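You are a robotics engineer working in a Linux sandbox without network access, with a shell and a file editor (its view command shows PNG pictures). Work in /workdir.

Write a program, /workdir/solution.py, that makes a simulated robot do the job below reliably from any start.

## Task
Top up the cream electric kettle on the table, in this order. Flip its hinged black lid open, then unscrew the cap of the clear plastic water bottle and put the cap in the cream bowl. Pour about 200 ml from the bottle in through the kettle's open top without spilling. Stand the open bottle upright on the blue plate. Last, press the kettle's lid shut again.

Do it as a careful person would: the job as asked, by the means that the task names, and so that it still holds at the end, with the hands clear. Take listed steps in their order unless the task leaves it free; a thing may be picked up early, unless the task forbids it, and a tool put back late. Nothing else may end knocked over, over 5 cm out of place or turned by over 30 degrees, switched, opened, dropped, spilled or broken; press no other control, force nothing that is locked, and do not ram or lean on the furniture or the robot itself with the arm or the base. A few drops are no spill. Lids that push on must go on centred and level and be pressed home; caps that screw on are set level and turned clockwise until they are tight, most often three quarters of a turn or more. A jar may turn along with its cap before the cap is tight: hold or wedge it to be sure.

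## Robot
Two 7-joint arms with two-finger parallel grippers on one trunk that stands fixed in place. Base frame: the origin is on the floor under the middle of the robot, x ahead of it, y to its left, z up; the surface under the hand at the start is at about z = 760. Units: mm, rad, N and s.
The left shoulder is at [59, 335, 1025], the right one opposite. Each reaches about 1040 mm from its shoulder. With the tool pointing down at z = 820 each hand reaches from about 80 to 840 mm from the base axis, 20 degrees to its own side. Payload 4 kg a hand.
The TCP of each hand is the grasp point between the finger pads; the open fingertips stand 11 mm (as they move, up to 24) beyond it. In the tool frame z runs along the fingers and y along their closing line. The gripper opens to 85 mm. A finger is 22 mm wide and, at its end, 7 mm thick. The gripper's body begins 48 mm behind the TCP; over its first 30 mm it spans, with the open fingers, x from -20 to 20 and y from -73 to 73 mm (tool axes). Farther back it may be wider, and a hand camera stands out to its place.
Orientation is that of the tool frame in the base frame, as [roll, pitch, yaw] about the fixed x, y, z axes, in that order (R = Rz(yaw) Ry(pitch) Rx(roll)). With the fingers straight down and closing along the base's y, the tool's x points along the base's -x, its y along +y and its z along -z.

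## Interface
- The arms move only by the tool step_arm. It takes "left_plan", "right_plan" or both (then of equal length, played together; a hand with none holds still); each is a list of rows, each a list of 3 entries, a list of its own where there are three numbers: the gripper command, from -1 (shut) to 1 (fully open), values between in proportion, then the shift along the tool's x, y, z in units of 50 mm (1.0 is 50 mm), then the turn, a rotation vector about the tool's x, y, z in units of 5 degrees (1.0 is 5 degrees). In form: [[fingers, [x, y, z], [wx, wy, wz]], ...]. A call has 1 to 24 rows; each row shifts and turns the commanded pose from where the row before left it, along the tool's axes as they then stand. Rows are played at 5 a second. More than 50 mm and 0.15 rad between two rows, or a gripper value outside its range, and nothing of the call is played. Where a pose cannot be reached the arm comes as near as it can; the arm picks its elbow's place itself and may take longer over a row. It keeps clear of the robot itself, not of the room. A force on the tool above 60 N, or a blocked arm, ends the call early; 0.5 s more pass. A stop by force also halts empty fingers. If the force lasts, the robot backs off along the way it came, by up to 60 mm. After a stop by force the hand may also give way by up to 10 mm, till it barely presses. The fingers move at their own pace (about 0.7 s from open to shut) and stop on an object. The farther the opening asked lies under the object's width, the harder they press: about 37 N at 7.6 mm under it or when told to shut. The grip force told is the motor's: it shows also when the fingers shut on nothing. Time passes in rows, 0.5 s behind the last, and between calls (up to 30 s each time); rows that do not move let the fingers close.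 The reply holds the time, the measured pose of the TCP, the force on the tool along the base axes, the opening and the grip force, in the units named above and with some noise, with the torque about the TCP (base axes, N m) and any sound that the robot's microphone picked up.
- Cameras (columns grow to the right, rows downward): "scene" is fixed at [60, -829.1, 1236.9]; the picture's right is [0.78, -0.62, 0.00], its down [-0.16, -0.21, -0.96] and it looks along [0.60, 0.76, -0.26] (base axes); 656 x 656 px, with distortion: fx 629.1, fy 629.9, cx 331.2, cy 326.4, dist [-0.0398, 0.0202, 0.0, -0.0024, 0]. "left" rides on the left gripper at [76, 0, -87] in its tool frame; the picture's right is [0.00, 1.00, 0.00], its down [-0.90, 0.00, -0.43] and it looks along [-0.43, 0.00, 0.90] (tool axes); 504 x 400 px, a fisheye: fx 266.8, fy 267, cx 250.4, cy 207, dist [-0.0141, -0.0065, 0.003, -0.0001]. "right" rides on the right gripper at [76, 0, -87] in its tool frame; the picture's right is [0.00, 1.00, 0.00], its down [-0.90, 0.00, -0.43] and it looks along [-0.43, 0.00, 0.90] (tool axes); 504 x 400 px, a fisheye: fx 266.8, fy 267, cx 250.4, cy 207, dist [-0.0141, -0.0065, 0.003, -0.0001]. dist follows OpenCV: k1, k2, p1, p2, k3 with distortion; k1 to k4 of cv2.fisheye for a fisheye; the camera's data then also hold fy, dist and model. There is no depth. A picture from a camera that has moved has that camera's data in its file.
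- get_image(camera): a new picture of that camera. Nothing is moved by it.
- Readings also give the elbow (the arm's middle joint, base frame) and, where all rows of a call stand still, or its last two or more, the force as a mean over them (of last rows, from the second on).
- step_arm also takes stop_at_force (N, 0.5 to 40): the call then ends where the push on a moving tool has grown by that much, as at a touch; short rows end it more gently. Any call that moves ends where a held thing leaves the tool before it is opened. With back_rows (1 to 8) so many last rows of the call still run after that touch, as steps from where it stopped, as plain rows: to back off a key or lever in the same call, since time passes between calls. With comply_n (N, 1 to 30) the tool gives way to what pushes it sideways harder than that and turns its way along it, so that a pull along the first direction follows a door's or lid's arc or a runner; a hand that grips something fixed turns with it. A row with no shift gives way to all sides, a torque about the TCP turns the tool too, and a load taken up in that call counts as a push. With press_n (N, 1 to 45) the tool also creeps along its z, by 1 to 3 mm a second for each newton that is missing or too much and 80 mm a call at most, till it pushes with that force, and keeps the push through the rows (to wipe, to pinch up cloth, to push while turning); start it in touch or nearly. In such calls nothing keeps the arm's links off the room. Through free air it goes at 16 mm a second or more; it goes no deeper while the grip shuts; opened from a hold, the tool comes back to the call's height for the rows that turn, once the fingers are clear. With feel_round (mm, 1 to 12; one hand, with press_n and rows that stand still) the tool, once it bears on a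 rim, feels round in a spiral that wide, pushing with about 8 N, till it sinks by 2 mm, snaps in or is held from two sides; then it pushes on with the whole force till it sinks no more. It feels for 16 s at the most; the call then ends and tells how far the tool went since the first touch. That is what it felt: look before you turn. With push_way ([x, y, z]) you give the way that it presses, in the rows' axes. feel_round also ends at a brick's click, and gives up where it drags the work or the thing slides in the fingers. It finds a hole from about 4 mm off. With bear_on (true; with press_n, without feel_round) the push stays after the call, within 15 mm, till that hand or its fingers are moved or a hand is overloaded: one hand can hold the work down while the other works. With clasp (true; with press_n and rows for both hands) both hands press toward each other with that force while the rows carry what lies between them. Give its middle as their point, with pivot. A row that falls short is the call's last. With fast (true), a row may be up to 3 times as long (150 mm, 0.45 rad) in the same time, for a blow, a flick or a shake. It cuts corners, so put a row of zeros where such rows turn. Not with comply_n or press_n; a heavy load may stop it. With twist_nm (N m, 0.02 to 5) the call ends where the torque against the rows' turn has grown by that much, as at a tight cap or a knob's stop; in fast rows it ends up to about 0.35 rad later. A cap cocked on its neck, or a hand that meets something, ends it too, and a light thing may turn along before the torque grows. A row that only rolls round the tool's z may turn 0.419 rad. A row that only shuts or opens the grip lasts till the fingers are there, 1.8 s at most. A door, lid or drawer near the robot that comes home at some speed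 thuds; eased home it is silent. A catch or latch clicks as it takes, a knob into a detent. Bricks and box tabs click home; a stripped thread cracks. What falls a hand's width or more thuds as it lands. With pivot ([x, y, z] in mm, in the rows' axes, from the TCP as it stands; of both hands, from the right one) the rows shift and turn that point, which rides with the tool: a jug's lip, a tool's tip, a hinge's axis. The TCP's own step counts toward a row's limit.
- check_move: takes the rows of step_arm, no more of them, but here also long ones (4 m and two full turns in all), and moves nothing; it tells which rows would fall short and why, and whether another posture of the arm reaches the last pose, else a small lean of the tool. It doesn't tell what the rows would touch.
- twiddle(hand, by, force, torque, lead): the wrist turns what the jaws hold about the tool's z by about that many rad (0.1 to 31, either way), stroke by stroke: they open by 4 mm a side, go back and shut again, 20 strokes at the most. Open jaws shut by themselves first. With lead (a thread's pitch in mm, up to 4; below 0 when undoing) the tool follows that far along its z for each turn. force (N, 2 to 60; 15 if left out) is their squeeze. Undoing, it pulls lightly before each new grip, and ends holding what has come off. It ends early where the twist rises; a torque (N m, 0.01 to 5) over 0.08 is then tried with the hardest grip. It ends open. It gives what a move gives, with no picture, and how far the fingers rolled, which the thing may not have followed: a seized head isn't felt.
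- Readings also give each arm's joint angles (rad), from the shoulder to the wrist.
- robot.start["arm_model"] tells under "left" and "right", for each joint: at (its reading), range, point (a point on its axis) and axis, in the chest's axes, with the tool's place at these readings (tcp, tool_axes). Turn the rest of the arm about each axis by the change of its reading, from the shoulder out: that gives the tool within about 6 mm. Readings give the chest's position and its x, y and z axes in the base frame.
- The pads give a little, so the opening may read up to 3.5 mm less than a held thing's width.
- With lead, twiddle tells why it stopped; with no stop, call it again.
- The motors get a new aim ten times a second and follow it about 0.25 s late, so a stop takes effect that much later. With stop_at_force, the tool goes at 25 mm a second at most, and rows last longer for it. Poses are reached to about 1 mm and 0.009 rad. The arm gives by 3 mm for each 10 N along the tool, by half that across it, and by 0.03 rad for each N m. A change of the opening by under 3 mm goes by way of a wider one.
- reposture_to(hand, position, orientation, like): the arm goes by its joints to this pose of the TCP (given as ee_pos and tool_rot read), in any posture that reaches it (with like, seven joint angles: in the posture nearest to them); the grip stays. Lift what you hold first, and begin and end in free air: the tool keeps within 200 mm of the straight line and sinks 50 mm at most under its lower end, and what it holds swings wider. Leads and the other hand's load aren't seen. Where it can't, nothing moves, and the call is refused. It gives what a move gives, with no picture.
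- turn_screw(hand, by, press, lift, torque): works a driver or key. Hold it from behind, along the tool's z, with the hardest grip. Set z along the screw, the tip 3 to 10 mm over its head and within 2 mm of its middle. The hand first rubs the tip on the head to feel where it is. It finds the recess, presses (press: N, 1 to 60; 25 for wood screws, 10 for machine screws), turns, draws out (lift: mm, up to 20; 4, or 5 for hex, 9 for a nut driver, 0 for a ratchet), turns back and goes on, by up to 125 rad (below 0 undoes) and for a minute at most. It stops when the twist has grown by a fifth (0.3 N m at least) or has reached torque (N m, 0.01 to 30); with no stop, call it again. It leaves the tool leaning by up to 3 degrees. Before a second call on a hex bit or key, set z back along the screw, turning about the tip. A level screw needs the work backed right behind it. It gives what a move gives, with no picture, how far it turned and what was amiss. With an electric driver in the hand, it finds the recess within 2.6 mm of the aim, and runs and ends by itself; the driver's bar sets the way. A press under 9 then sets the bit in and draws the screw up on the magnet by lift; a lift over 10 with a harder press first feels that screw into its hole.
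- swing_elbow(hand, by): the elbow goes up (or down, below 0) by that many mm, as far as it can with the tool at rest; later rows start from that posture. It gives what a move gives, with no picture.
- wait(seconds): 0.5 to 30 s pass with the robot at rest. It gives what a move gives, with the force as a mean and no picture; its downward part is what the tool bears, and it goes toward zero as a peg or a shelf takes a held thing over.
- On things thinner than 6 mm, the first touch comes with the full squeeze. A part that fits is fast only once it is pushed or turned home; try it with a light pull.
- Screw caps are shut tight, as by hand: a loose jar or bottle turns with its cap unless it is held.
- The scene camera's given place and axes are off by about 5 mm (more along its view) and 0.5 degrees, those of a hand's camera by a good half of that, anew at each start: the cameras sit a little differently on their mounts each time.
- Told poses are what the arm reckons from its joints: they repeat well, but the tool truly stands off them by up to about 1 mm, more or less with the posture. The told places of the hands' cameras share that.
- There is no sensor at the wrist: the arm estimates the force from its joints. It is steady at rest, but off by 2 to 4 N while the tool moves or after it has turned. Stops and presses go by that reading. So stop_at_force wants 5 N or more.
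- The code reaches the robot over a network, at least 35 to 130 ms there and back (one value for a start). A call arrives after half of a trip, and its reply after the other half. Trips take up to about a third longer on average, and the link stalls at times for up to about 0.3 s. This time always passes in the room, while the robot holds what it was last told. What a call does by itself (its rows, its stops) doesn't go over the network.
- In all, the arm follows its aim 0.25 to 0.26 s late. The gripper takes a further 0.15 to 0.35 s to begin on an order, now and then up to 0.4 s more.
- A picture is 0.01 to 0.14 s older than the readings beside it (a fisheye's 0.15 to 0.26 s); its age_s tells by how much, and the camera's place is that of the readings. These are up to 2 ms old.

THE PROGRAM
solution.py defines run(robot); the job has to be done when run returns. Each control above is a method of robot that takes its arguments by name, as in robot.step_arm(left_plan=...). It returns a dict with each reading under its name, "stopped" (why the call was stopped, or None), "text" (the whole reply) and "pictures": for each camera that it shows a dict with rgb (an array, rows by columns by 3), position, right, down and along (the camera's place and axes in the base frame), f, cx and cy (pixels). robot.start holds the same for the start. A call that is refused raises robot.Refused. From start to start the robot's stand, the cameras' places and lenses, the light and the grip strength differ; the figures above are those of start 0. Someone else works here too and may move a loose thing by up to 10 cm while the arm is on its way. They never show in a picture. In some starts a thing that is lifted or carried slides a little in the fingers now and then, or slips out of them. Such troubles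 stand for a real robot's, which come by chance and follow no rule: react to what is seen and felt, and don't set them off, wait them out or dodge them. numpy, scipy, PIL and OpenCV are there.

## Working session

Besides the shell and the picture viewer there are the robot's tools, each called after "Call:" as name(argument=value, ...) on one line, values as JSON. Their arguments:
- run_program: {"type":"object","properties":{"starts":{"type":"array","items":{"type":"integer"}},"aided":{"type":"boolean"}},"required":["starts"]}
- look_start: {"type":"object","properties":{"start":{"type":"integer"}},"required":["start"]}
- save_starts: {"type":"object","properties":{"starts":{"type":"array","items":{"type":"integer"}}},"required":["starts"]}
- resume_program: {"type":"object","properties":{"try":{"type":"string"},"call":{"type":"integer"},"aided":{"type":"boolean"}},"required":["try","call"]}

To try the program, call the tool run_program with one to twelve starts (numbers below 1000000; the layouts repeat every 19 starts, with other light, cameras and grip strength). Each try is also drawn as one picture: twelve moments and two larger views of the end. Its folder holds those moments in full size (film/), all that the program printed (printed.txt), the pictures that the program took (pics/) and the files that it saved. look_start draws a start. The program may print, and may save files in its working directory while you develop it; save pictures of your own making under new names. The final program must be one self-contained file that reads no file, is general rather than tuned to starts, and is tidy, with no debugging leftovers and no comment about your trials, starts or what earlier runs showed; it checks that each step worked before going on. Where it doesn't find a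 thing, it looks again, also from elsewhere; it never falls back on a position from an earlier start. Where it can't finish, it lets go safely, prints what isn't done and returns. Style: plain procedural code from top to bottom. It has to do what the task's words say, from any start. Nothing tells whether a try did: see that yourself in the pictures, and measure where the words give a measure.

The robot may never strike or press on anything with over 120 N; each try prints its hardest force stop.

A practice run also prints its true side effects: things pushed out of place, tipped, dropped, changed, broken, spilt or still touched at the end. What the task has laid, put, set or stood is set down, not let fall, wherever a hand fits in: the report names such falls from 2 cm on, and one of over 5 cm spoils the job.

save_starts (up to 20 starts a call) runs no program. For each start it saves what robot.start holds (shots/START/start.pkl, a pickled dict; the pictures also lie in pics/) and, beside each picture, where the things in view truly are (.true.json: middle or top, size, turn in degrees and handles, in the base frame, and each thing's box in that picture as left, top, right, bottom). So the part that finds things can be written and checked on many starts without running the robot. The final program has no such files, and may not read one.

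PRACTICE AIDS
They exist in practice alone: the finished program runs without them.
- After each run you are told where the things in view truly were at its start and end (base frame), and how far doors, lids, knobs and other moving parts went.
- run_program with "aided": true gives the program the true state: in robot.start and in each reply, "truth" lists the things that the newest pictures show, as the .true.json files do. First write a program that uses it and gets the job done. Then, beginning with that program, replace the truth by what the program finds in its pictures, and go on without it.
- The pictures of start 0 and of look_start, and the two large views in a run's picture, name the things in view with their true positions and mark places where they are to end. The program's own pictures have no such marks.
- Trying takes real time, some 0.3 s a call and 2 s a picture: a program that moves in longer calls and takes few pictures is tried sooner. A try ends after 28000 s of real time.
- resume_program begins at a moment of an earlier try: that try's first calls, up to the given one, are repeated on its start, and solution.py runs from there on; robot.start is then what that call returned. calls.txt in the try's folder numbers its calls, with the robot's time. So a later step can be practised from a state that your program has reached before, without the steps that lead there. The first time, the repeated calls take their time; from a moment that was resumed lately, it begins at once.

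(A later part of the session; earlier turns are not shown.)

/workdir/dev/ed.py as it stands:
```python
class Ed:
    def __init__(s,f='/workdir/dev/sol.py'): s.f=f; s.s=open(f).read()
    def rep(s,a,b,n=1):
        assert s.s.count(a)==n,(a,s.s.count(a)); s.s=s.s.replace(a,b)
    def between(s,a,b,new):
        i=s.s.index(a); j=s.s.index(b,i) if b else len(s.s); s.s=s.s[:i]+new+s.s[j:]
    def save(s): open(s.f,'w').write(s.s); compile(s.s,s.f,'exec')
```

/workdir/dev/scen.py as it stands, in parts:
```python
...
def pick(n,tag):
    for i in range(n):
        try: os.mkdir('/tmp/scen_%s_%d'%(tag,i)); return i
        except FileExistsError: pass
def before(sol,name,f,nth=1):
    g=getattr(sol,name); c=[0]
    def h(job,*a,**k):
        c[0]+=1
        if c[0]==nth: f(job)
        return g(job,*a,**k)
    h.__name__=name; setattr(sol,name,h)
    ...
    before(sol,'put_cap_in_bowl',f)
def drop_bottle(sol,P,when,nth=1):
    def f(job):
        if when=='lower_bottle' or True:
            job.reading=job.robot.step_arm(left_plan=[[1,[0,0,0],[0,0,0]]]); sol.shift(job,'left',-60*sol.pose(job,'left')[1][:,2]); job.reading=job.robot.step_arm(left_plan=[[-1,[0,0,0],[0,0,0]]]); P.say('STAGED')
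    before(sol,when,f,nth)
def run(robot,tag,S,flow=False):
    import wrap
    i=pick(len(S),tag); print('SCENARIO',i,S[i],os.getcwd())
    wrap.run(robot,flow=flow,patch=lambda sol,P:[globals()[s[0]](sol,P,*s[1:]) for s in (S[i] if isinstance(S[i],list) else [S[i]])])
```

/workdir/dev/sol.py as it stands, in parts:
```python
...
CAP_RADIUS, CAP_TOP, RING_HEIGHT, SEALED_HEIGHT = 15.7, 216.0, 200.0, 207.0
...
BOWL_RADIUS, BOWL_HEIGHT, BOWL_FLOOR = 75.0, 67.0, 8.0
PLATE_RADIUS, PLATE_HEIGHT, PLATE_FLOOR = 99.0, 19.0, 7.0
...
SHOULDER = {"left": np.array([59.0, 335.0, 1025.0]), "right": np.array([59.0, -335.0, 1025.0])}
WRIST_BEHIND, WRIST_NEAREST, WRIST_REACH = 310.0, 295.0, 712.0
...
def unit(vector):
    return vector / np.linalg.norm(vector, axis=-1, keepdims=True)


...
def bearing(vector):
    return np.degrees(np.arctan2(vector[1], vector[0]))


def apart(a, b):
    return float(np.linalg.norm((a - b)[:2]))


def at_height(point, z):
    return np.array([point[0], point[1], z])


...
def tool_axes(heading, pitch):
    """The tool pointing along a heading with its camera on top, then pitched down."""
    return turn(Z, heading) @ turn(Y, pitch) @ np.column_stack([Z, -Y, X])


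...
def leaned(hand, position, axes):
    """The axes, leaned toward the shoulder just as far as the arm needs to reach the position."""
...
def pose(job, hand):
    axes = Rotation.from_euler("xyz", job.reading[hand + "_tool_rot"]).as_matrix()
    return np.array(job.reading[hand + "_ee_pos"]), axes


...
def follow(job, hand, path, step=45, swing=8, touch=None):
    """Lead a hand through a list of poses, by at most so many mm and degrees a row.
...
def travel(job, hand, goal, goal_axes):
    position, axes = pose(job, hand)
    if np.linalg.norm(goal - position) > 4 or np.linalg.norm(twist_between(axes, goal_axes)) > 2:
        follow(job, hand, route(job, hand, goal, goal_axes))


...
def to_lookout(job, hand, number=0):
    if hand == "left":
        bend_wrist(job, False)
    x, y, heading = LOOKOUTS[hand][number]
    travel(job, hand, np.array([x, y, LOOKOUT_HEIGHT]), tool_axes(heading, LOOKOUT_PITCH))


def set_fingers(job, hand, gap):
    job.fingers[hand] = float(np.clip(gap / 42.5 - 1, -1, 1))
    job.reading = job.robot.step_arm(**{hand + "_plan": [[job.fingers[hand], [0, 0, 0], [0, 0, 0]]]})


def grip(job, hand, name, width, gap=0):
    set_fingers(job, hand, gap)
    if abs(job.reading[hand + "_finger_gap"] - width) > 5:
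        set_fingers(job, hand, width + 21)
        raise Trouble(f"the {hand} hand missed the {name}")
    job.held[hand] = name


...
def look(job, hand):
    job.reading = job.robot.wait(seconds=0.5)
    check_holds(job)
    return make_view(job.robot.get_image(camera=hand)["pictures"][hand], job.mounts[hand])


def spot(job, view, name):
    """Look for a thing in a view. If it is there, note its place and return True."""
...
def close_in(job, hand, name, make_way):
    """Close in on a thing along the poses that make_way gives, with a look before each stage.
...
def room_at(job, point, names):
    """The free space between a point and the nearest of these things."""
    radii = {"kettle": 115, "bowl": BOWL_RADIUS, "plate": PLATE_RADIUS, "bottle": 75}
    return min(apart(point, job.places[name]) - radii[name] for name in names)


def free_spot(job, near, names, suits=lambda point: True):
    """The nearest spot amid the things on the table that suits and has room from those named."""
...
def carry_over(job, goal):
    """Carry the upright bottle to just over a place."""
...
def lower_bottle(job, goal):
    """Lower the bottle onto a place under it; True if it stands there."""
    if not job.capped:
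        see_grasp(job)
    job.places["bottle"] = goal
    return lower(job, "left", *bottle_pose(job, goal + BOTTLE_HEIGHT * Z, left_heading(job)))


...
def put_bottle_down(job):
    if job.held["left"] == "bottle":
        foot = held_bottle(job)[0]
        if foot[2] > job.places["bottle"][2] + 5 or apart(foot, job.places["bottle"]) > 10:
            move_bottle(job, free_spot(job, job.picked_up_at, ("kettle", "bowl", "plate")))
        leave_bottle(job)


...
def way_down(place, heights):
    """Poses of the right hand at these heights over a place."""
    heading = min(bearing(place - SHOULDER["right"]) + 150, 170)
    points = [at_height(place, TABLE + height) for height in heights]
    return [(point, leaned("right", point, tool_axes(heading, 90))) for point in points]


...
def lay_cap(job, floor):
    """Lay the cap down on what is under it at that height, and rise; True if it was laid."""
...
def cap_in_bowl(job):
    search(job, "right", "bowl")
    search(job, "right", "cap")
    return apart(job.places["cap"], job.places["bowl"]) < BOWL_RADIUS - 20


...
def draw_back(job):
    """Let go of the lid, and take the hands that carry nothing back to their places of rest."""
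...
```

Call:
run_program(starts=[0,1,2,3,4,5,6,7,8,9,10,11], aided=true)

```text
start 0: the program ran to its end; ended at 167 s after 109 calls; force stops 0; side effects: none; picture: runs/017_start0/film.png
truly, at the start (base frame, mm): electric kettle lid middle [619.0, 134.0, 959.0], turned to -0.0 degrees (shut 0.0, open 82.0); water bottle middle [590.0, -120.0, 866.0], turned 90.0 degrees; electric kettle middle [620.0, 162.0, 858.0], turned 90.0 degrees; side plate middle [710.0, -330.0, 770.0], turned 90.0 degrees; lid middle [590.0, -120.0, 970.0], turned 90.0 degrees; cereal bowl middle [490.0, -300.0, 794.0], turned 90.0 degrees
truly, at the end (base frame, mm): electric kettle lid middle [619.0, 184.0, 1016.0], turned to 82.0 degrees (shut 0.0, open 82.0); water bottle middle [590.0, -120.0, 866.0], turned 91.0 degrees; electric kettle middle [620.0, 162.0, 858.0], turned 90.0 degrees; side plate middle [710.0, -330.0, 770.0], turned 90.0 degrees; cereal bowl middle [490.0, -300.0, 794.0], turned 90.0 degrees
truly, parts that move: electric kettle lid turns from 0 (shut) to 82 (open) degrees: -0 at the start, -0 to 82 on the way, 82 at the end; electric kettle switch turns from 0 (shut) to 14 (open) degrees: -0 at the start, -0 to -0 on the way, 0 at the end
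SCENARIO 10 ('drop_cap', (-60, -30)) /workdir/runs/017_start0
Trouble: the cap has left the right hand
Trouble: the cap is nowhere to be seen
Trouble: the cap is nowhere to be seen
Not done: put the cap in the bowl; pour the water; stand the bottle on the plate; press the lid shut; clear the hands
real 237 s

start 1: the program ran to its end; ended at 274 s after 163 calls; force stops 0; side effects: none; picture: runs/017_start1/film.png
truly, at the start (base frame, mm): electric kettle lid middle [569.0, 183.0, 959.0], turned to -0.0 degrees (shut 0.0, open 82.0); water bottle middle [540.0, -70.0, 866.0], turned 90.0 degrees; electric kettle middle [570.0, 211.0, 858.0], turned 90.0 degrees; side plate middle [660.0, -280.0, 770.0], turned 90.0 degrees; lid middle [540.0, -70.0, 970.0], turned 90.0 degrees; cereal bowl middle [440.0, -250.0, 794.0], turned 90.0 degrees
truly, at the end (base frame, mm): electric kettle lid middle [569.0, 185.0, 959.0], turned to -0.0 degrees (shut 0.0, open 82.0); water bottle middle [654.0, -279.0, 873.0], turned 90.0 degrees; electric kettle middle [570.0, 213.0, 858.0], turned 90.0 degrees; side plate middle [660.0, -280.0, 770.0], turned 90.0 degrees; cereal bowl middle [440.0, -250.0, 794.0], turned 90.0 degrees; lid middle [439.0, -250.0, 774.0], turned 31.0 degrees; electric kettle switch middle [666.0, 237.0, 782.0], turned to 0.0 degrees (shut 0.0, open 14.0)
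truly, parts that move: electric kettle lid turns from 0 (shut) to 82 (open) degrees: -0 at the start, -0 to 82 on the way, -0 at the end; electric kettle switch turns from 0 (shut) to 14 (open) degrees: -0 at the start, -0 to -0 on the way, 0 at the end
SCENARIO 2 ('move_bottle', (0, 95)) /workdir/runs/017_start1
Poured about 201 ml.
The kettle is topped up.
real 390 s

start 2: the program ran to its end; ended at 270 s after 163 calls; force stops 0; side effects: none; picture: runs/017_start2/film.png
truly, at the start (base frame, mm): electric kettle lid middle [619.0, 183.0, 959.0], turned to -0.0 degrees (shut 0.0, open 82.0); water bottle middle [590.0, -70.0, 866.0], turned 90.0 degrees; electric kettle middle [620.0, 211.0, 858.0], turned 90.0 degrees; side plate middle [710.0, -280.0, 770.0], turned 90.0 degrees; lid middle [590.0, -70.0, 970.0], turned 90.0 degrees; cereal bowl middle [490.0, -250.0, 794.0], turned 90.0 degrees
truly, at the end (base frame, mm): electric kettle lid middle [618.0, 184.0, 959.0], turned to -0.0 degrees (shut 0.0, open 82.0); water bottle middle [708.0, -281.0, 873.0], turned 82.0 degrees; electric kettle middle [619.0, 212.0, 858.0], turned 89.0 degrees; side plate middle [710.0, -280.0, 770.0], turned 90.0 degrees; cereal bowl middle [490.0, -250.0, 794.0], turned 90.0 degrees; lid middle [490.0, -251.0, 774.0], turned -20.0 degrees
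truly, parts that move: electric kettle lid turns from 0 (shut) to 82 (open) degrees: -0 at the start, -0 to 82 on the way, -0 at the end; electric kettle switch turns from 0 (shut) to 14 (open) degrees: -0 at the start, -0 to -0 on the way, 0 at the end
SCENARIO 1 ('move_bottle', (-100, 0)) /workdir/runs/017_start2
Poured about 200 ml.
The kettle is topped up.
real 384 s

start 3: the program ran to its end; ended at 329 s after 176 calls; force stops 0; side effects: none; picture: runs/017_start3/film.png
truly, at the start (base frame, mm): electric kettle lid middle [619.0, 134.0, 959.0], turned to -0.0 degrees (shut 0.0, open 82.0); water bottle middle [590.0, -120.0, 866.0], turned 90.0 degrees; electric kettle middle [620.0, 162.0, 858.0], turned 90.0 degrees; side plate middle [710.0, -330.0, 770.0], turned 90.0 degrees; lid middle [590.0, -120.0, 970.0], turned 90.0 degrees; cereal bowl middle [490.0, -300.0, 794.0], turned 90.0 degrees
truly, at the end (base frame, mm): electric kettle lid middle [619.0, 136.0, 959.0], turned to -0.0 degrees (shut 0.0, open 82.0); water bottle middle [707.0, -331.0, 873.0], turned 63.0 degrees; electric kettle middle [620.0, 164.0, 858.0], turned 89.0 degrees; side plate middle [710.0, -330.0, 770.0], turned 90.0 degrees; cereal bowl middle [490.0, -300.0, 794.0], turned 90.0 degrees; lid middle [489.0, -300.0, 774.0], turned -25.0 degrees
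truly, parts that move: electric kettle lid turns from 0 (shut) to 82 (open) degrees: -0 at the start, -0 to 82 on the way, -0 at the end; electric kettle switch turns from 0 (shut) to 14 (open) degrees: -0 at the start, -0 to -0 on the way, 0 at the end
SCENARIO 11 ('drop_bottle', 'water_left') /workdir/runs/017_start3
Trouble: the bottle has left the left hand
Poured about 200 ml.
The kettle is topped up.
real 379 s

start 4: the program ran to its end; ended at 236 s after 141 calls; force stops 0; side effects: bowl cream was pushed out of place; picture: runs/017_start4/film.png
truly, at the start (base frame, mm): electric kettle lid middle [569.0, 183.0, 959.0], turned to -0.0 degrees (shut 0.0, open 82.0); water bottle middle [540.0, -70.0, 866.0], turned 90.0 degrees; electric kettle middle [570.0, 211.0, 858.0], turned 90.0 degrees; side plate middle [660.0, -280.0, 770.0], turned 90.0 degrees; lid middle [540.0, -70.0, 970.0], turned 90.0 degrees; cereal bowl middle [440.0, -250.0, 794.0], turned 90.0 degrees
truly, at the end (base frame, mm): electric kettle lid middle [570.0, 184.0, 959.0], turned to -0.0 degrees (shut 0.0, open 82.0); water bottle middle [655.0, -279.0, 873.0], turned 84.0 degrees; electric kettle middle [570.0, 212.0, 858.0], turned 90.0 degrees; side plate middle [660.0, -280.0, 770.0], turned 90.0 degrees; electric kettle switch middle [667.0, 236.0, 782.0], turned to 0.0 degrees (shut 0.0, open 14.0); cereal bowl middle [374.0, -189.0, 794.0], turned 90.0 degrees
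truly, parts that move: electric kettle lid turns from 0 (shut) to 82 (open) degrees: -0 at the start, -0 to 82 on the way, -0 at the end; electric kettle switch turns from 0 (shut) to 14 (open) degrees: -0 at the start, -0 to -0 on the way, 0 at the end
SCENARIO 4 ('move_bowl', (-70, 70)) /workdir/runs/017_start4
Trouble: the right hand did not get through: out of reach
Poured about 201 ml.
The kettle is topped up.
real 352 s

start 5: the program ran to its end; ended at 264 s after 159 calls; force stops 0; side effects: none; picture: runs/017_start5/film.png
truly, at the start (base frame, mm): electric kettle lid middle [619.0, 183.0, 959.0], turned to -0.0 degrees (shut 0.0, open 82.0); water bottle middle [590.0, -70.0, 866.0], turned 90.0 degrees; electric kettle middle [620.0, 211.0, 858.0], turned 90.0 degrees; side plate middle [710.0, -280.0, 770.0], turned 90.0 degrees; lid middle [590.0, -70.0, 970.0], turned 90.0 degrees; cereal bowl middle [490.0, -250.0, 794.0], turned 90.0 degrees
truly, at the end (base frame, mm): electric kettle lid middle [620.0, 184.0, 959.0], turned to -0.0 degrees (shut 0.0, open 82.0); water bottle middle [703.0, -279.0, 873.0], turned 86.0 degrees; electric kettle middle [621.0, 212.0, 858.0], turned 90.0 degrees; side plate middle [710.0, -280.0, 770.0], turned 90.0 degrees; cereal bowl middle [490.0, -250.0, 794.0], turned 90.0 degrees; lid middle [490.0, -251.0, 774.0], turned 163.0 degrees
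truly, parts that move: electric kettle lid turns from 0 (shut) to 82 (open) degrees: -0 at the start, -0 to 82 on the way, -0 at the end; electric kettle switch turns from 0 (shut) to 14 (open) degrees: -0 at the start, -0 to -0 on the way, 0 at the end
SCENARIO 0 ('move_bottle', (100, 0)) /workdir/runs/017_start5
Poured about 200 ml.
The kettle is topped up.
real 385 s

start 6: the program ran to its end; ended at 242 s after 139 calls; force stops 0; side effects: kettle was pushed out of place; picture: runs/017_start6/film.png
truly, at the start (base frame, mm): electric kettle lid middle [619.0, 133.0, 959.0], turned to -0.0 degrees (shut 0.0, open 82.0); water bottle middle [590.0, -120.0, 866.0], turned 90.0 degrees; electric kettle middle [620.0, 161.0, 858.0], turned 90.0 degrees; side plate middle [710.0, -330.0, 770.0], turned 90.0 degrees; lid middle [590.0, -120.0, 970.0], turned 90.0 degrees
truly, at the end (base frame, mm): electric kettle lid middle [520.0, 136.0, 959.0], turned to -0.0 degrees (shut 0.0, open 82.0); water bottle middle [707.0, -335.0, 873.0], turned 78.0 degrees; electric kettle middle [521.0, 164.0, 858.0], turned 88.0 degrees; side plate middle [710.0, -330.0, 770.0], turned 90.0 degrees; cereal bowl middle [490.0, -300.0, 794.0], turned 90.0 degrees; electric kettle switch middle [619.0, 184.0, 782.0], turned to 0.0 degrees (shut 0.0, open 14.0); lid middle [488.0, -301.0, 774.0], turned -26.0 degrees
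truly, parts that move: electric kettle lid turns from 0 (shut) to 82 (open) degrees: -0 at the start, -0 to 82 on the way, -0 at the end; electric kettle switch turns from 0 (shut) to 14 (open) degrees: -0 at the start, -0 to -0 on the way, 0 at the end
SCENARIO 9 ('move_kettle', (-100, 0)) /workdir/runs/017_start6
Poured about 200 ml.
The kettle is topped up.
real 334 s

start 7: the program ran to its end; ended at 239 s after 141 calls; force stops 0; side effects: kettle was pushed out of place; picture: runs/017_start7/film.png
truly, at the start (base frame, mm): electric kettle lid middle [569.0, 183.0, 959.0], turned to -0.0 degrees (shut 0.0, open 82.0); water bottle middle [540.0, -70.0, 866.0], turned 90.0 degrees; electric kettle middle [570.0, 211.0, 858.0], turned 90.0 degrees; side plate middle [660.0, -280.0, 770.0], turned 90.0 degrees; lid middle [540.0, -70.0, 970.0], turned 90.0 degrees; cereal bowl middle [440.0, -250.0, 794.0], turned 90.0 degrees
truly, at the end (base frame, mm): electric kettle lid middle [655.0, 184.0, 959.0], turned to -0.0 degrees (shut 0.0, open 82.0); water bottle middle [656.0, -281.0, 873.0], turned 85.0 degrees; electric kettle middle [657.0, 212.0, 858.0], turned 87.0 degrees; side plate middle [660.0, -280.0, 770.0], turned 90.0 degrees; cereal bowl middle [440.0, -250.0, 794.0], turned 90.0 degrees; lid middle [439.0, -250.0, 774.0], turned -17.0 degrees
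truly, parts that move: electric kettle lid turns from 0 (shut) to 82 (open) degrees: -0 at the start, -0 to 82 on the way, -0 at the end; electric kettle switch turns from 0 (shut) to 14 (open) degrees: -0 at the start, -0 to -0 on the way, 0 at the end
SCENARIO 8 ('move_kettle', (95, 0)) /workdir/runs/017_start7
Poured about 200 ml.
The kettle is topped up.
real 338 s

start 8: the program ran to its end; ended at 256 s after 151 calls; force stops 0; side effects: side plate was pushed out of place; picture: runs/017_start8/film.png
truly, at the start (base frame, mm): electric kettle lid middle [619.0, 183.0, 959.0], turned to -0.0 degrees (shut 0.0, open 82.0); water bottle middle [590.0, -70.0, 866.0], turned 90.0 degrees; electric kettle middle [620.0, 211.0, 858.0], turned 90.0 degrees; side plate middle [710.0, -280.0, 770.0], turned 90.0 degrees; lid middle [590.0, -70.0, 970.0], turned 90.0 degrees; cereal bowl middle [490.0, -250.0, 794.0], turned 90.0 degrees
truly, at the end (base frame, mm): electric kettle lid middle [618.0, 184.0, 959.0], turned to -0.0 degrees (shut 0.0, open 82.0); water bottle middle [714.0, -367.0, 873.0], turned 68.0 degrees; electric kettle middle [619.0, 212.0, 858.0], turned 90.0 degrees; side plate middle [714.0, -365.0, 770.0], turned 88.0 degrees; cereal bowl middle [490.0, -250.0, 794.0], turned 90.0 degrees; lid middle [489.0, -249.0, 774.0], turned -19.0 degrees
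truly, parts that move: electric kettle lid turns from 0 (shut) to 82 (open) degrees: -0 at the start, -0 to 82 on the way, -0 at the end; electric kettle switch turns from 0 (shut) to 14 (open) degrees: -0 at the start, -0 to -0 on the way, 0 at the end
SCENARIO 6 ('move_plate', (0, -100)) /workdir/runs/017_start8
Poured about 199 ml.
Trouble: the left hand did not get through: out of reach
Trouble: the left hand did not get through: out of reach
The kettle is topped up.
real 370 s

start 9: the program ran to its end; ended at 245 s after 142 calls; force stops 0; side effects: bowl cream was pushed out of place; picture: runs/017_start9/film.png
truly, at the start (base frame, mm): electric kettle lid middle [619.0, 134.0, 959.0], turned to -0.0 degrees (shut 0.0, open 82.0); water bottle middle [590.0, -120.0, 866.0], turned 90.0 degrees; electric kettle middle [620.0, 162.0, 858.0], turned 90.0 degrees; side plate middle [710.0, -330.0, 770.0], turned 90.0 degrees; lid middle [590.0, -120.0, 970.0], turned 90.0 degrees; cereal bowl middle [490.0, -300.0, 794.0], turned 90.0 degrees
truly, at the end (base frame, mm): electric kettle lid middle [619.0, 135.0, 959.0], turned to -0.0 degrees (shut 0.0, open 82.0); water bottle middle [705.0, -330.0, 873.0], turned 88.0 degrees; electric kettle middle [620.0, 163.0, 858.0], turned 89.0 degrees; side plate middle [710.0, -330.0, 770.0], turned 90.0 degrees; cereal bowl middle [489.0, -406.0, 794.0], turned 91.0 degrees; lid middle [488.0, -405.0, 774.0], turned -39.0 degrees
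truly, parts that move: electric kettle lid turns from 0 (shut) to 82 (open) degrees: -0 at the start, -0 to 82 on the way, -0 at the end; electric kettle switch turns from 0 (shut) to 14 (open) degrees: -0 at the start, -0 to -0 on the way, 0 at the end
SCENARIO 5 ('move_bowl', (0, -100)) /workdir/runs/017_start9
Poured about 200 ml.
The kettle is topped up.
real 355 s

start 10: the program ran to its end; ended at 235 s after 154 calls; force stops 0; side effects: none; picture: runs/017_start10/film.png
truly, at the start (base frame, mm): electric kettle lid middle [569.0, 183.0, 959.0], turned to -0.0 degrees (shut 0.0, open 82.0); water bottle middle [540.0, -70.0, 866.0], turned 90.0 degrees; electric kettle middle [570.0, 211.0, 858.0], turned 90.0 degrees; side plate middle [660.0, -280.0, 770.0], turned 90.0 degrees; lid middle [540.0, -70.0, 970.0], turned 90.0 degrees; cereal bowl middle [440.0, -250.0, 794.0], turned 90.0 degrees
truly, at the end (base frame, mm): electric kettle lid middle [569.0, 183.0, 959.0], turned to -0.0 degrees (shut 0.0, open 82.0); water bottle middle [656.0, -281.0, 873.0], turned 85.0 degrees; electric kettle middle [570.0, 211.0, 858.0], turned 90.0 degrees; side plate middle [660.0, -280.0, 770.0], turned 90.0 degrees; cereal bowl middle [440.0, -250.0, 794.0], turned 90.0 degrees; lid middle [438.0, -251.0, 774.0], turned -20.0 degrees; electric kettle switch middle [666.0, 235.0, 782.0], turned to 0.0 degrees (shut 0.0, open 14.0)
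truly, parts that move: electric kettle lid turns from 0 (shut) to 82 (open) degrees: -0 at the start, -0 to 82 on the way, -0 at the end; electric kettle switch turns from 0 (shut) to 14 (open) degrees: -0 at the start, -0 to -0 on the way, 0 at the end
SCENARIO 3 ('move_bottle', (30, -85)) /workdir/runs/017_start10
Poured about 200 ml.
The kettle is topped up.
real 360 s

start 11: the program ran to its end; ended at 240 s after 147 calls; force stops 0; side effects: side plate was pushed out of place; picture: runs/017_start11/film.png
truly, at the start (base frame, mm): electric kettle lid middle [619.0, 183.0, 959.0], turned to -0.0 degrees (shut 0.0, open 82.0); water bottle middle [590.0, -70.0, 866.0], turned 90.0 degrees; electric kettle middle [620.0, 211.0, 858.0], turned 90.0 degrees; side plate middle [710.0, -280.0, 770.0], turned 90.0 degrees; lid middle [590.0, -70.0, 970.0], turned 90.0 degrees; cereal bowl middle [490.0, -250.0, 794.0], turned 90.0 degrees
truly, at the end (base frame, mm): electric kettle lid middle [619.0, 184.0, 959.0], turned to -0.0 degrees (shut 0.0, open 82.0); water bottle middle [706.0, -224.0, 873.0], turned 94.0 degrees; electric kettle middle [620.0, 212.0, 858.0], turned 89.0 degrees; side plate middle [707.0, -223.0, 770.0], turned 89.0 degrees; cereal bowl middle [490.0, -250.0, 794.0], turned 90.0 degrees; lid middle [489.0, -248.0, 774.0], turned -18.0 degrees
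truly, parts that move: electric kettle lid turns from 0 (shut) to 82 (open) degrees: -0 at the start, -0 to 82 on the way, -0 at the end; electric kettle switch turns from 0 (shut) to 14 (open) degrees: -0 at the start, -0 to -0 on the way, 0 at the end
SCENARIO 7 ('move_plate', (0, 80)) /workdir/runs/017_start11
Poured about 200 ml.
The kettle is topped up.
real 356 s
```

```bash
cd /workdir; F='s/ F \[[^]]*\]//'; echo == 0; grep -A22 STAGED runs/017_start0/log.txt | sed "$F" | cut -c1-200; grep "TRUTH moved lid" runs/017_start0/log.txt; echo == 4; grep -B10 -A12 "attempt.*False" runs/017_start4/log.txt | sed "$F" | cut -c1-220; echo == 8;  grep -B8 -A8 "attempt.*False" runs/017_start8/log.txt | sed "$F" | cut -c1-250
```

```text
== 0
STAGED
56 t=96.9 put_cap_in_bowl/close_in R 12 p [ 489.  -302.9 1020.2] gap 0.0 el [ 192 -342 1424] q [-0.1  0.3 -0.2  1.6  0.1  1.3  2.6]  
       attempt put_cap_in_bowl False
57 t=98.9 draw_back/to_lookout R 7 p [ 430.3 -350.5 1199.6] gap 0.0 el [  52 -334 1446] q [-0.2 -0.  -0.1  1.4  0.1  1.5  2.9]  
       attempt draw_back True
59   pic v059_r put_cap_in_bowl/cap_in_bowl/search
      TRUTH moved lid [590.0, -120.0, 1018.0] -> [512.0, -232.0, 766.0] yaw 111.0 tilt 180 now None
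       spot bowl [ 489.4 -302.3  760. ] 
61   pic v061_r put_cap_in_bowl/cap_in_bowl/search
       spot cap NOT FOUND 
63   pic v063_r put_cap_in_bowl/cap_in_bowl/search
       spot cap NOT FOUND 
64 t=105.0 cap_in_bowl/search/to_lookout R 8 p [ 478.4 -129.7 1200. ] gap 0.0 el [ 166 -308 1432] q [ 0.3  0.3 -0.4  1.1  0.3  1.6  2.4]  
66   pic v066_r put_cap_in_bowl/cap_in_bowl/search
       spot cap [ 512.1 -231.3  770. ] 
67 t=107.8 put_cap_in_bowl/pick_up_cap/set_fingers R 1 p [ 478.4 -130.  1200.1] gap 60.1 el [ 165 -308 1432] q [ 0.3  0.3 -0.4  1.1  0.3  1.6  2.5]  
68 t=109.7 put_cap_in_bowl/pick_up_cap/close_in R 7 p [ 512.3 -230.4 1000.1] gap 60.1 el [ 232 -333 1409] q [ 0.   0.4 -0.3  1.5  0.1  1.2  2.5]  
70   pic v070_r put_cap_in_bowl/pick_up_cap/close_in
       spot cap NOT FOUND 
71 t=111.7 put_cap_in_bowl/pick_up_cap/close_in R 1 p [ 512.7 -230.4  999.4] gap 60.1 el [ 232 -333 1409] q [ 0.   0.4 -0.3  1.5  0.1  1.2  2.5]  
73   pic v073_r pick_up_cap/close_in/search
       spot cap NOT FOUND 
74 t=115.1 close_in/search/to_lookout R 8 p [ 430.  -349.6 1200.3] gap 60.1 el [  54 -334 1446] q [-0.2 -0.  -0.2  1.4  0.1  1.5  2.9]  
      TRUTH moved lid [590.0, -120.0, 970.0] -> [590.0, -120.0, 1018.0] yaw 11.0 tilt 0 now None
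      TRUTH moved lid [590.0, -120.0, 1018.0] -> [512.0, -232.0, 766.0] yaw 111.0 tilt 180 now None
== 4
       spot plate [ 657.4 -280.6  760. ] 
       spot bottle [538.5 -68.5 760. ] 
       attempt survey True
8 t=19.2 set_fingers R 1 p [ 429.8 -349.7 1200.2] gap 39.5 el [  54 -337 1445] q [ 0.2 -0.   0.2  1.4  0.1  1.5  2.9]  
9 t=22.0  R 8 p [ 439.1 -322.1  961.8] gap 39.5 el [ 171 -364 1429] q [-0.2  0.3 -0.3  1.8  0.1  1.   3. ]  
10 t=24.2  R 8 p [ 438.8 -321.5  811.8] gap 39.5 el [ 276 -390 1381] q [-0.2  0.6 -0.4  2.   0.4  0.6  2.8]  
11 t=25.7 set_fingers R 1 p [ 439.6 -320.8  813.8] gap 18.7 el [ 273 -396 1382] q [-0.3  0.6 -0.4  2.   0.3  0.6  2.8]  
12 t=29.3  R 15 p [ 372.4 -253.9  813.9] gap 18.7 el [ 250 -345 1400] q [-0.   0.5 -0.4  2.2  0.4  0.5  2.5]  
13 t=31.3 set_fingers R 1 p [ 372.8 -253.6  815.6] gap 39.5 el [ 249 -352 1400] q [-0.1  0.5 -0.4  2.2  0.3  0.5  2.6]  
14 t=33.9  R 10 p [ 367.7 -241.3 1005.7] gap 39.5 el [ 108 -344 1443] q [-0.2  0.1 -0.5  1.9  0.1  1.2  2.7]  
       attempt open_lid False
15 t=36.2 draw_back/to_lookout R 8 p [ 428.9 -350.6 1199.4] gap 39.5 el [  51 -333 1445] q [-0.3 -0.  -0.3  1.4  0.1  1.5  2.9]  
16 t=37.0 draw_back/release/set_fingers L 1 p [ 540.2  230.2 1199.1] gap 85.3 el [ 177  255 1422] q [ 0.6  0.3  0.8  1.1 -0.4  1.6 -2.6]  
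       attempt draw_back True
17 t=38.3 open_lid/swing_lid/set_fingers L 1 p [ 540.2  230.2 1199.1] gap 45.2 el [ 177  255 1422] q [ 0.6  0.3  0.8  1.1 -0.4  1.6 -2.6]  
18 t=41.5 open_lid/swing_lid/close_in L 13 p [ 567.9  168.4 1086.8] gap 45.2 el [ 258  216 1378] q [ 0.5  0.6  0.5  1.  -0.3  1.6 -1.7]  
20   pic v020_l open_lid/swing_lid/close_in
      TRUTH moved cereal bowl [440.0, -250.0, 794.0] -> [374.0, -189.0, 794.0] yaw 90.0 tilt 0 now None
       fit_kettle [569.4 180.6  90.1] share 0.83
       spot kettle [569.4 180.6  90.1] 0
21 t=43.8 open_lid/swing_lid/close_in L 3 p [ 568.8  167.3 1029.8] gap 45.2 el [ 258  209 1376] q [ 0.6  0.6  0.5  1.2 -0.3  1.5 -1.7]  
23   pic v023_l open_lid/swing_lid/close_in
       fit_kettle [569.5 180.2  90.2] share 0.78
== 8
       attempt pour True
97 t=177.5 stand_bottle/to_lookout R 22 p [ 429.9 -350.3 1199.4] gap 42.0 el [  53 -334 1446] q [-0.2 -0.  -0.2  1.4  0.1  1.5  2.9]  
99   pic v099_r stand_bottle/search
       spot plate [ 712.8 -367.2  760. ] 
101   pic v101_l stand_bottle/see_grasp
       find_ring [617.7  31.8 968.3]
       see_grasp [88.5 -1.2 -0.3]
103 t=185.5 stand_bottle/carry_over L 23 p [ 710.3 -366.8  877.6] gap 62.4 el [ 400   87 1077] q [ 0.6  1.4 -0.2  0.8  0.7 -0.7 -0.3]  
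       attempt stand_bottle False
       attempt draw_back True
105   pic v105_r stand_bottle/search
      TRUTH moved water bottle [616.0, 30.0, 875.0] -> [710.0, -366.0, 873.0] yaw 67.0 tilt 0 now None
       spot plate [ 712.5 -367.3  760. ] 
107   pic v107_l stand_bottle/see_grasp
       find_ring [ 710.6 -365.9  965.9]
       see_grasp [88.3 -0.7 -1.4]
109 t=189.6 stand_bottle/carry_over L 4 p [ 712.  -368.4  887.2] gap 62.4 el [ 399   88 1084] q [ 0.6  1.4 -0.2  0.8  0.7 -0.7 -0.3]  
111   pic v111_r stand_bottle
      TRUTH moved water bottle [710.0, -366.0, 873.0] -> [711.0, -367.0, 882.0] yaw 67.0 tilt 1 now None
       spot plate [ 712.4 -367.3  760. ] 
113   pic v113_l stand_bottle/lower_bottle/see_grasp
       find_ring [ 712.5 -367.2  973.8]
       see_grasp [88.4 -0.6 -1.5]
114 t=193.0 stand_bottle/lower_bottle/lower L 1 p [ 711.9 -368.6  884.9] gap 62.4 el [ 399   87 1082] q [ 0.6  1.4 -0.2  0.8  0.7 -0.7 -0.3]  
115 t=195.2 stand_bottle/lower_bottle/lower L 8 p [ 714.7 -369.7  877.6] gap 62.4 el [ 400   86 1069] q [ 0.6  1.5 -0.2  0.8  0.7 -0.7 -0.3]  
       attempt stand_bottle False
       attempt draw_back True
117   pic v117_r stand_bottle/search
      TRUTH moved water bottle [711.0, -367.0, 882.0] -> [714.0, -368.0, 873.0] yaw 67.0 tilt 0 now None
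       spot plate [ 712.5 -367.3  760. ] 
119   pic v119_l stand_bottle/see_grasp
       find_ring [ 714.4 -368.   966. ]
       see_grasp [88.4 -0.5 -1.6]
121 t=200.1 stand_bottle/carry_over L 4 p [ 712.4 -367.3  881.9] gap 62.4 el [ 400   88 1078] q [ 0.6  1.4 -0.2  0.8  0.7 -0.7 -0.3]  
```

View /workdir/runs/017_start0/film.png

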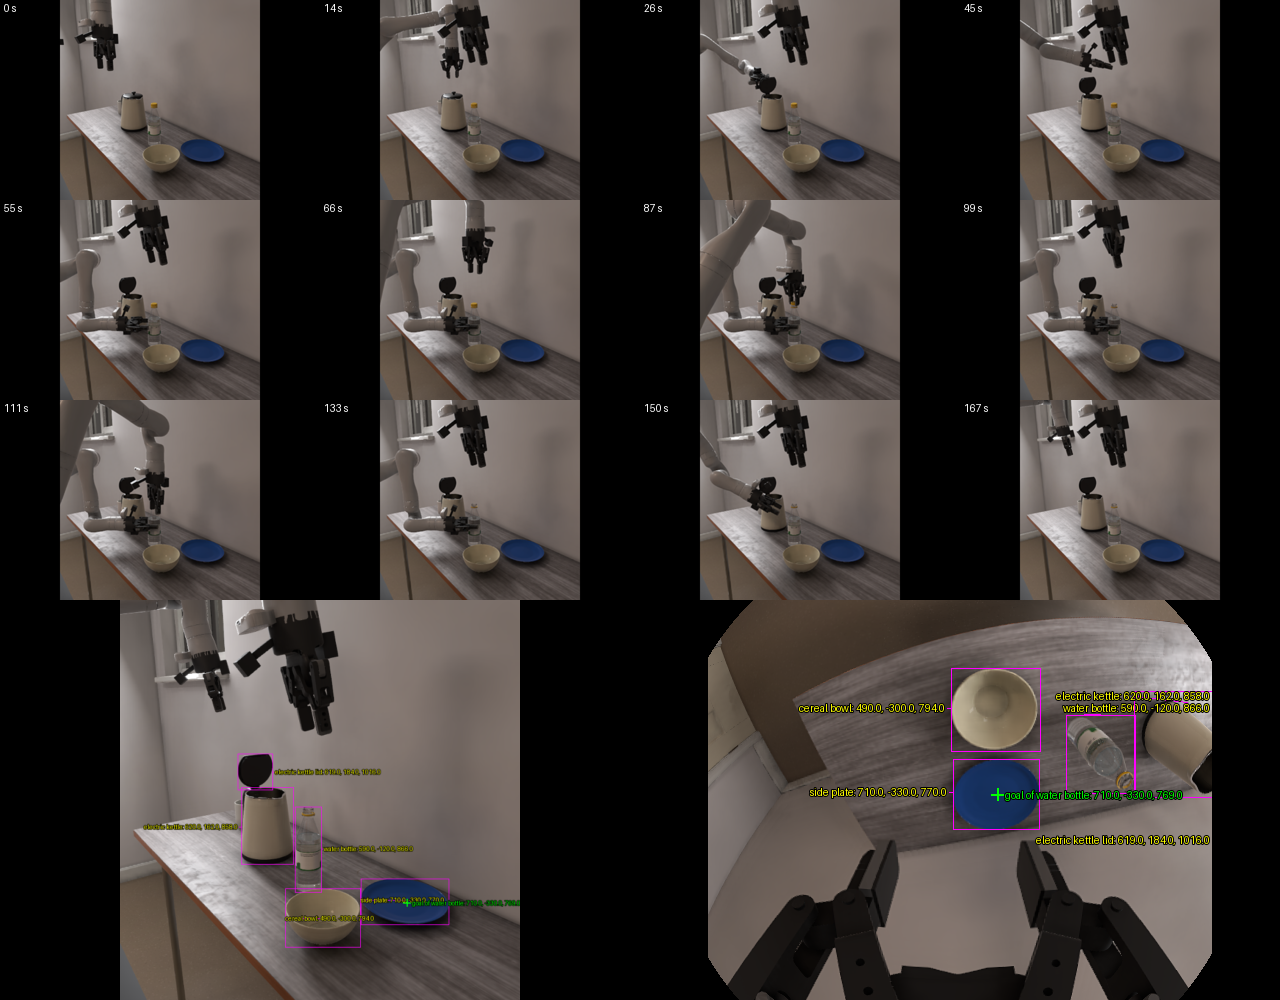

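```bash
cd /workdir; grep -A40 "attempt pour True" runs/017_start8/log.txt | grep "t=" | cut -c1-250; sed -n 100,128p runs/017_start8/calls.txt | cut -c1-300; grep -A14 "attempt pour True" runs/016_start6/log.txt | grep "t=" | cut -c1-250
```

```text
97 t=177.5 stand_bottle/to_lookout R 22 p [ 429.9 -350.3 1199.4] F [ 2.3 -0.7 -1.5] gap 42.0 el [  53 -334 1446] q [-0.2 -0.  -0.2  1.4  0.1  1.5  2.9]  
103 t=185.5 stand_bottle/carry_over L 23 p [ 710.3 -366.8  877.6] F [6.4 1.4 2.5] gap 62.4 el [ 400   87 1077] q [ 0.6  1.4 -0.2  0.8  0.7 -0.7 -0.3]  
109 t=189.6 stand_bottle/carry_over L 4 p [ 712.  -368.4  887.2] F [6.7 1.6 0.4] gap 62.4 el [ 399   88 1084] q [ 0.6  1.4 -0.2  0.8  0.7 -0.7 -0.3]  
114 t=193.0 stand_bottle/lower_bottle/lower L 1 p [ 711.9 -368.6  884.9] F [ 0.2  0.1 -4.6] gap 62.4 el [ 399   87 1082] q [ 0.6  1.4 -0.2  0.8  0.7 -0.7 -0.3]  
115 t=195.2 stand_bottle/lower_bottle/lower L 8 p [ 714.7 -369.7  877.6] F [ 0.9  0.9 -1.7] gap 62.4 el [ 400   86 1069] q [ 0.6  1.5 -0.2  0.8  0.7 -0.7 -0.3]  
121 t=200.1 stand_bottle/carry_over L 4 p [ 712.4 -367.3  881.9] F [ 0.4  0.8 -4.1] gap 62.4 el [ 400   88 1078] q [ 0.6  1.4 -0.2  0.8  0.7 -0.7 -0.3]  
126 t=204.6 stand_bottle/lower_bottle/lower L 1 p [ 711.2 -368.3  877.9] F [ 0.7 -1.2 -3.8] gap 62.4 el [ 400   87 1078] q [ 0.6  1.4 -0.2  0.8  0.7 -0.7 -0.3]  
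100 180.1 s wait
101 180.2 s get_image
102 180.3 s check_move
103 185.5 s step_arm
104 186.6 s wait
105 186.7 s get_image
106 188.0 s wait
107 188.1 s get_image
108 188.2 s check_move
109 189.6 s step_arm
110 190.7 s wait
111 190.8 s get_image
112 192.1 s wait
113 192.2 s get_image
114 193.0 s step_arm
115 195.2 s step_arm
116 196.3 s wait
117 196.4 s get_image
118 197.7 s wait
119 197.8 s get_image
120 197.9 s check_move
121 200.1 s step_arm
122 201.2 s wait
123 201.3 s get_image
124 202.7 s wait
125 202.8 s get_image
126 204.6 s step_arm
127 207.7 s step_arm
128 209.1 s step_arm
88 t=156.8 stand_bottle/to_lookout R 22 p [ 429.7 -350.9 1199.2] F [ 1.1 -2.7 -2.1] gap 41.5 el [  53 -334 1446] q [-0.2 -0.  -0.2  1.4  0.1  1.5  2.9]  
94 t=165.1 stand_bottle/carry_over L 19 p [ 708.1 -336.1  888.3] F [-1.9 -0.4 -6.2] gap 62.0 el [ 372   64 1120] q [ 0.7  1.3 -0.2  1.1  0.1 -0.8  0.1]  
99 t=168.9 stand_bottle/lower_bottle/lower L 1 p [ 709.2 -336.3  888.5] F [-0.7 -1.1 -3.9] gap 62.0 el [ 372   65 1122] q [ 0.7  1.3 -0.2  1.1  0.1 -0.8  0.1]  
```

```bash
cd /workdir/dev; grep -n "CHANGEOVER = " sol.py; cat > /tmp/e.py <<'EOF'
import sys; sys.path.insert(0,'/workdir/dev')
from ed import Ed
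e=Ed()
e.rep('''PLATE_RADIUS, PLATE_HEIGHT, PLATE_FLOOR = 99.0, 19.0, 7.0
''','''PLATE_RADIUS, PLATE_HEIGHT, PLATE_FLOOR = 99.0, 19.0, 7.0
ROOM_TAKEN = {"kettle": 115.0, "bowl": BOWL_RADIUS, "plate": PLATE_RADIUS, "bottle": 75.0}
''')
e.rep('''WRIST_BEHIND, WRIST_NEAREST, WRIST_REACH = 310.0, 295.0, 712.0
''','''WRIST_BEHIND, WRIST_NEAREST, WRIST_REACH = 310.0, 295.0, 712.0
ACROSS_REACH = 935.0
''')
e.rep('''    radii = {"kettle": 115, "bowl": BOWL_RADIUS, "plate": PLATE_RADIUS, "bottle": 75}
    return min(apart(point, job.places[name]) - radii[name] for name in names)
''','''    return min(apart(point, job.places[name]) - ROOM_TAKEN[name] for name in names)
''')
e.rep('''place = free_spot(job, job.places["bowl"], ("kettle", "bowl", "plate", "bottle"))''','''place = free_spot(job, job.places["bowl"], ROOM_TAKEN)''')
e.rep('''        to_lookout(job, "right")
        set_fingers(job, "left", 85)
        close_in(job, "left", "bottle", bottle_way)
''','''        to_lookout(job, "right")
        view = look(job, "right")
        for name in ("bowl", "plate", "bottle"):
            spot(job, view, name)
        set_fingers(job, "left", 85)
        close_in(job, "left", "bottle", bottle_way)
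''')
e.between('def pick_up_cap(job):','def lay_cap(','''def loose_cap_way(job):
    """The way down to the loose cap, with the camera and, if need be, the whole hand away from the nearest thing."""
    cap = job.places["cap"]
    nearest = min(ROOM_TAKEN, key=lambda name: room_at(job, cap, [name]))
    if room_at(job, cap, [nearest]) > 130:
        return way_down(cap, (240, 130, 70, 50))
    axes = tool_axes(bearing(cap - job.places[nearest]), 115 if -25 < room_at(job, cap, [nearest]) < 35 else 90)
    points = [cap - back * axes[:, 2] + over * Z for back, over in ((65, 170), (65, 60), (65, 0), (40, 0))]
    return [(point, leaned("right", point, axes)) for point in points]


def pick_up_cap(job):
    set_fingers(job, "right", 55)
    close_in(job, "right", "cap", loose_cap_way)
    position, axes = pose(job, "right")
    follow(job, "right", [(job.places["cap"] - 17 * axes[:, 2], axes)], 4, touch=6)
    grip(job, "right", "cap", 2 * CAP_RADIUS)
    follow(job, "right", [(position - 25 * axes[:, 2], axes)], 15)


''')
e.rep('''    if job.held["right"] is None:
        if cap_in_bowl(job):
            return
        pick_up_cap(job)
''','''    if job.held["right"] is None:
        put_bottle_down(job)
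        draw_back(job)
        if cap_in_bowl(job):
            return
        pick_up_cap(job)
''')
e.rep('''def stand_bottle(job):
''','''def plate_floor(job):
    """The middle of the plate's floor, or a spot a little short of it at the end of the left arm's reach."""
    way = at_height(job.places["plate"] - SHOULDER["left"], 0)
    return job.places["plate"] + PLATE_FLOOR * Z - np.clip(np.linalg.norm(way) - ACROSS_REACH, 0, 25) * unit(way)


def stand_bottle(job):
''')
e.rep('''carry_over(job, job.places["plate"] + PLATE_FLOOR * Z)''','''carry_over(job, plate_floor(job))''')
e.rep('''lower_bottle(job, job.places["plate"] + PLATE_FLOOR * Z)''','''lower_bottle(job, plate_floor(job))''')
e.save()
EOF
python3 /tmp/e.py; cd ..
python3 - <<'EOF'
import re
s=open('/workdir/dev/scen.py').read()
s=s.replace("i=pick(len(S),tag); print('SCENARIO',i,S[i],os.getcwd())","i=int(os.getcwd().split('start')[-1]); print('SCENARIO',S[i])")
s=s.replace("def run(robot,tag,S,flow=False):","def run(robot,S,flow=False):")
s=s.replace('''def drop_bottle(''','''def put_cap(sol,P,xy,floor=0):
    def f(job):
        place=np.array([*xy,760.]); sol.travel(job,'right',*sol.way_down(place,[260])[0]); sol.follow(job,'right',sol.way_down(place,[100]),25); sol.lay_cap(job,760+floor); sol.to_lookout(job,'right'); P.say('STAGED')
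    before(sol,'put_cap_in_bowl',f)
def drop_bottle(''')
open('/workdir/dev/scen.py','w').write(s)
EOF
cat > solution.py <<'EOF'
import sys; sys.path.insert(0,'/workdir/dev')
import scen
def run(robot): scen.run(robot,{0:('drop_cap',(-60,-30)),3:('move_bottle',(100,0)),6:('move_plate',(0,-100)),9:('move_kettle',(-70,-60),'unscrew_cap'),
 1:('move_bottle',(-100,0)),4:('drop_cap',(-20,-90)),7:('move_kettle',(0,100),'shut_lid'),10:('put_cap',(660,-270),7),
 2:('drop_cap',(8,0)),5:('put_cap',(490,-400)),8:('move_kettle',(70,70),'unscrew_cap'),11:('drop_bottle','lower_bottle')})
EOF
```

```text
51:CHANGEOVER = {False: (480, 70, [0.5, 0.15, 0, 1.5, 0, 1.2, 0]), True: (680, 15, [0.5, 0.35, 0, 1.95, 0, -0.5, 0])}
```

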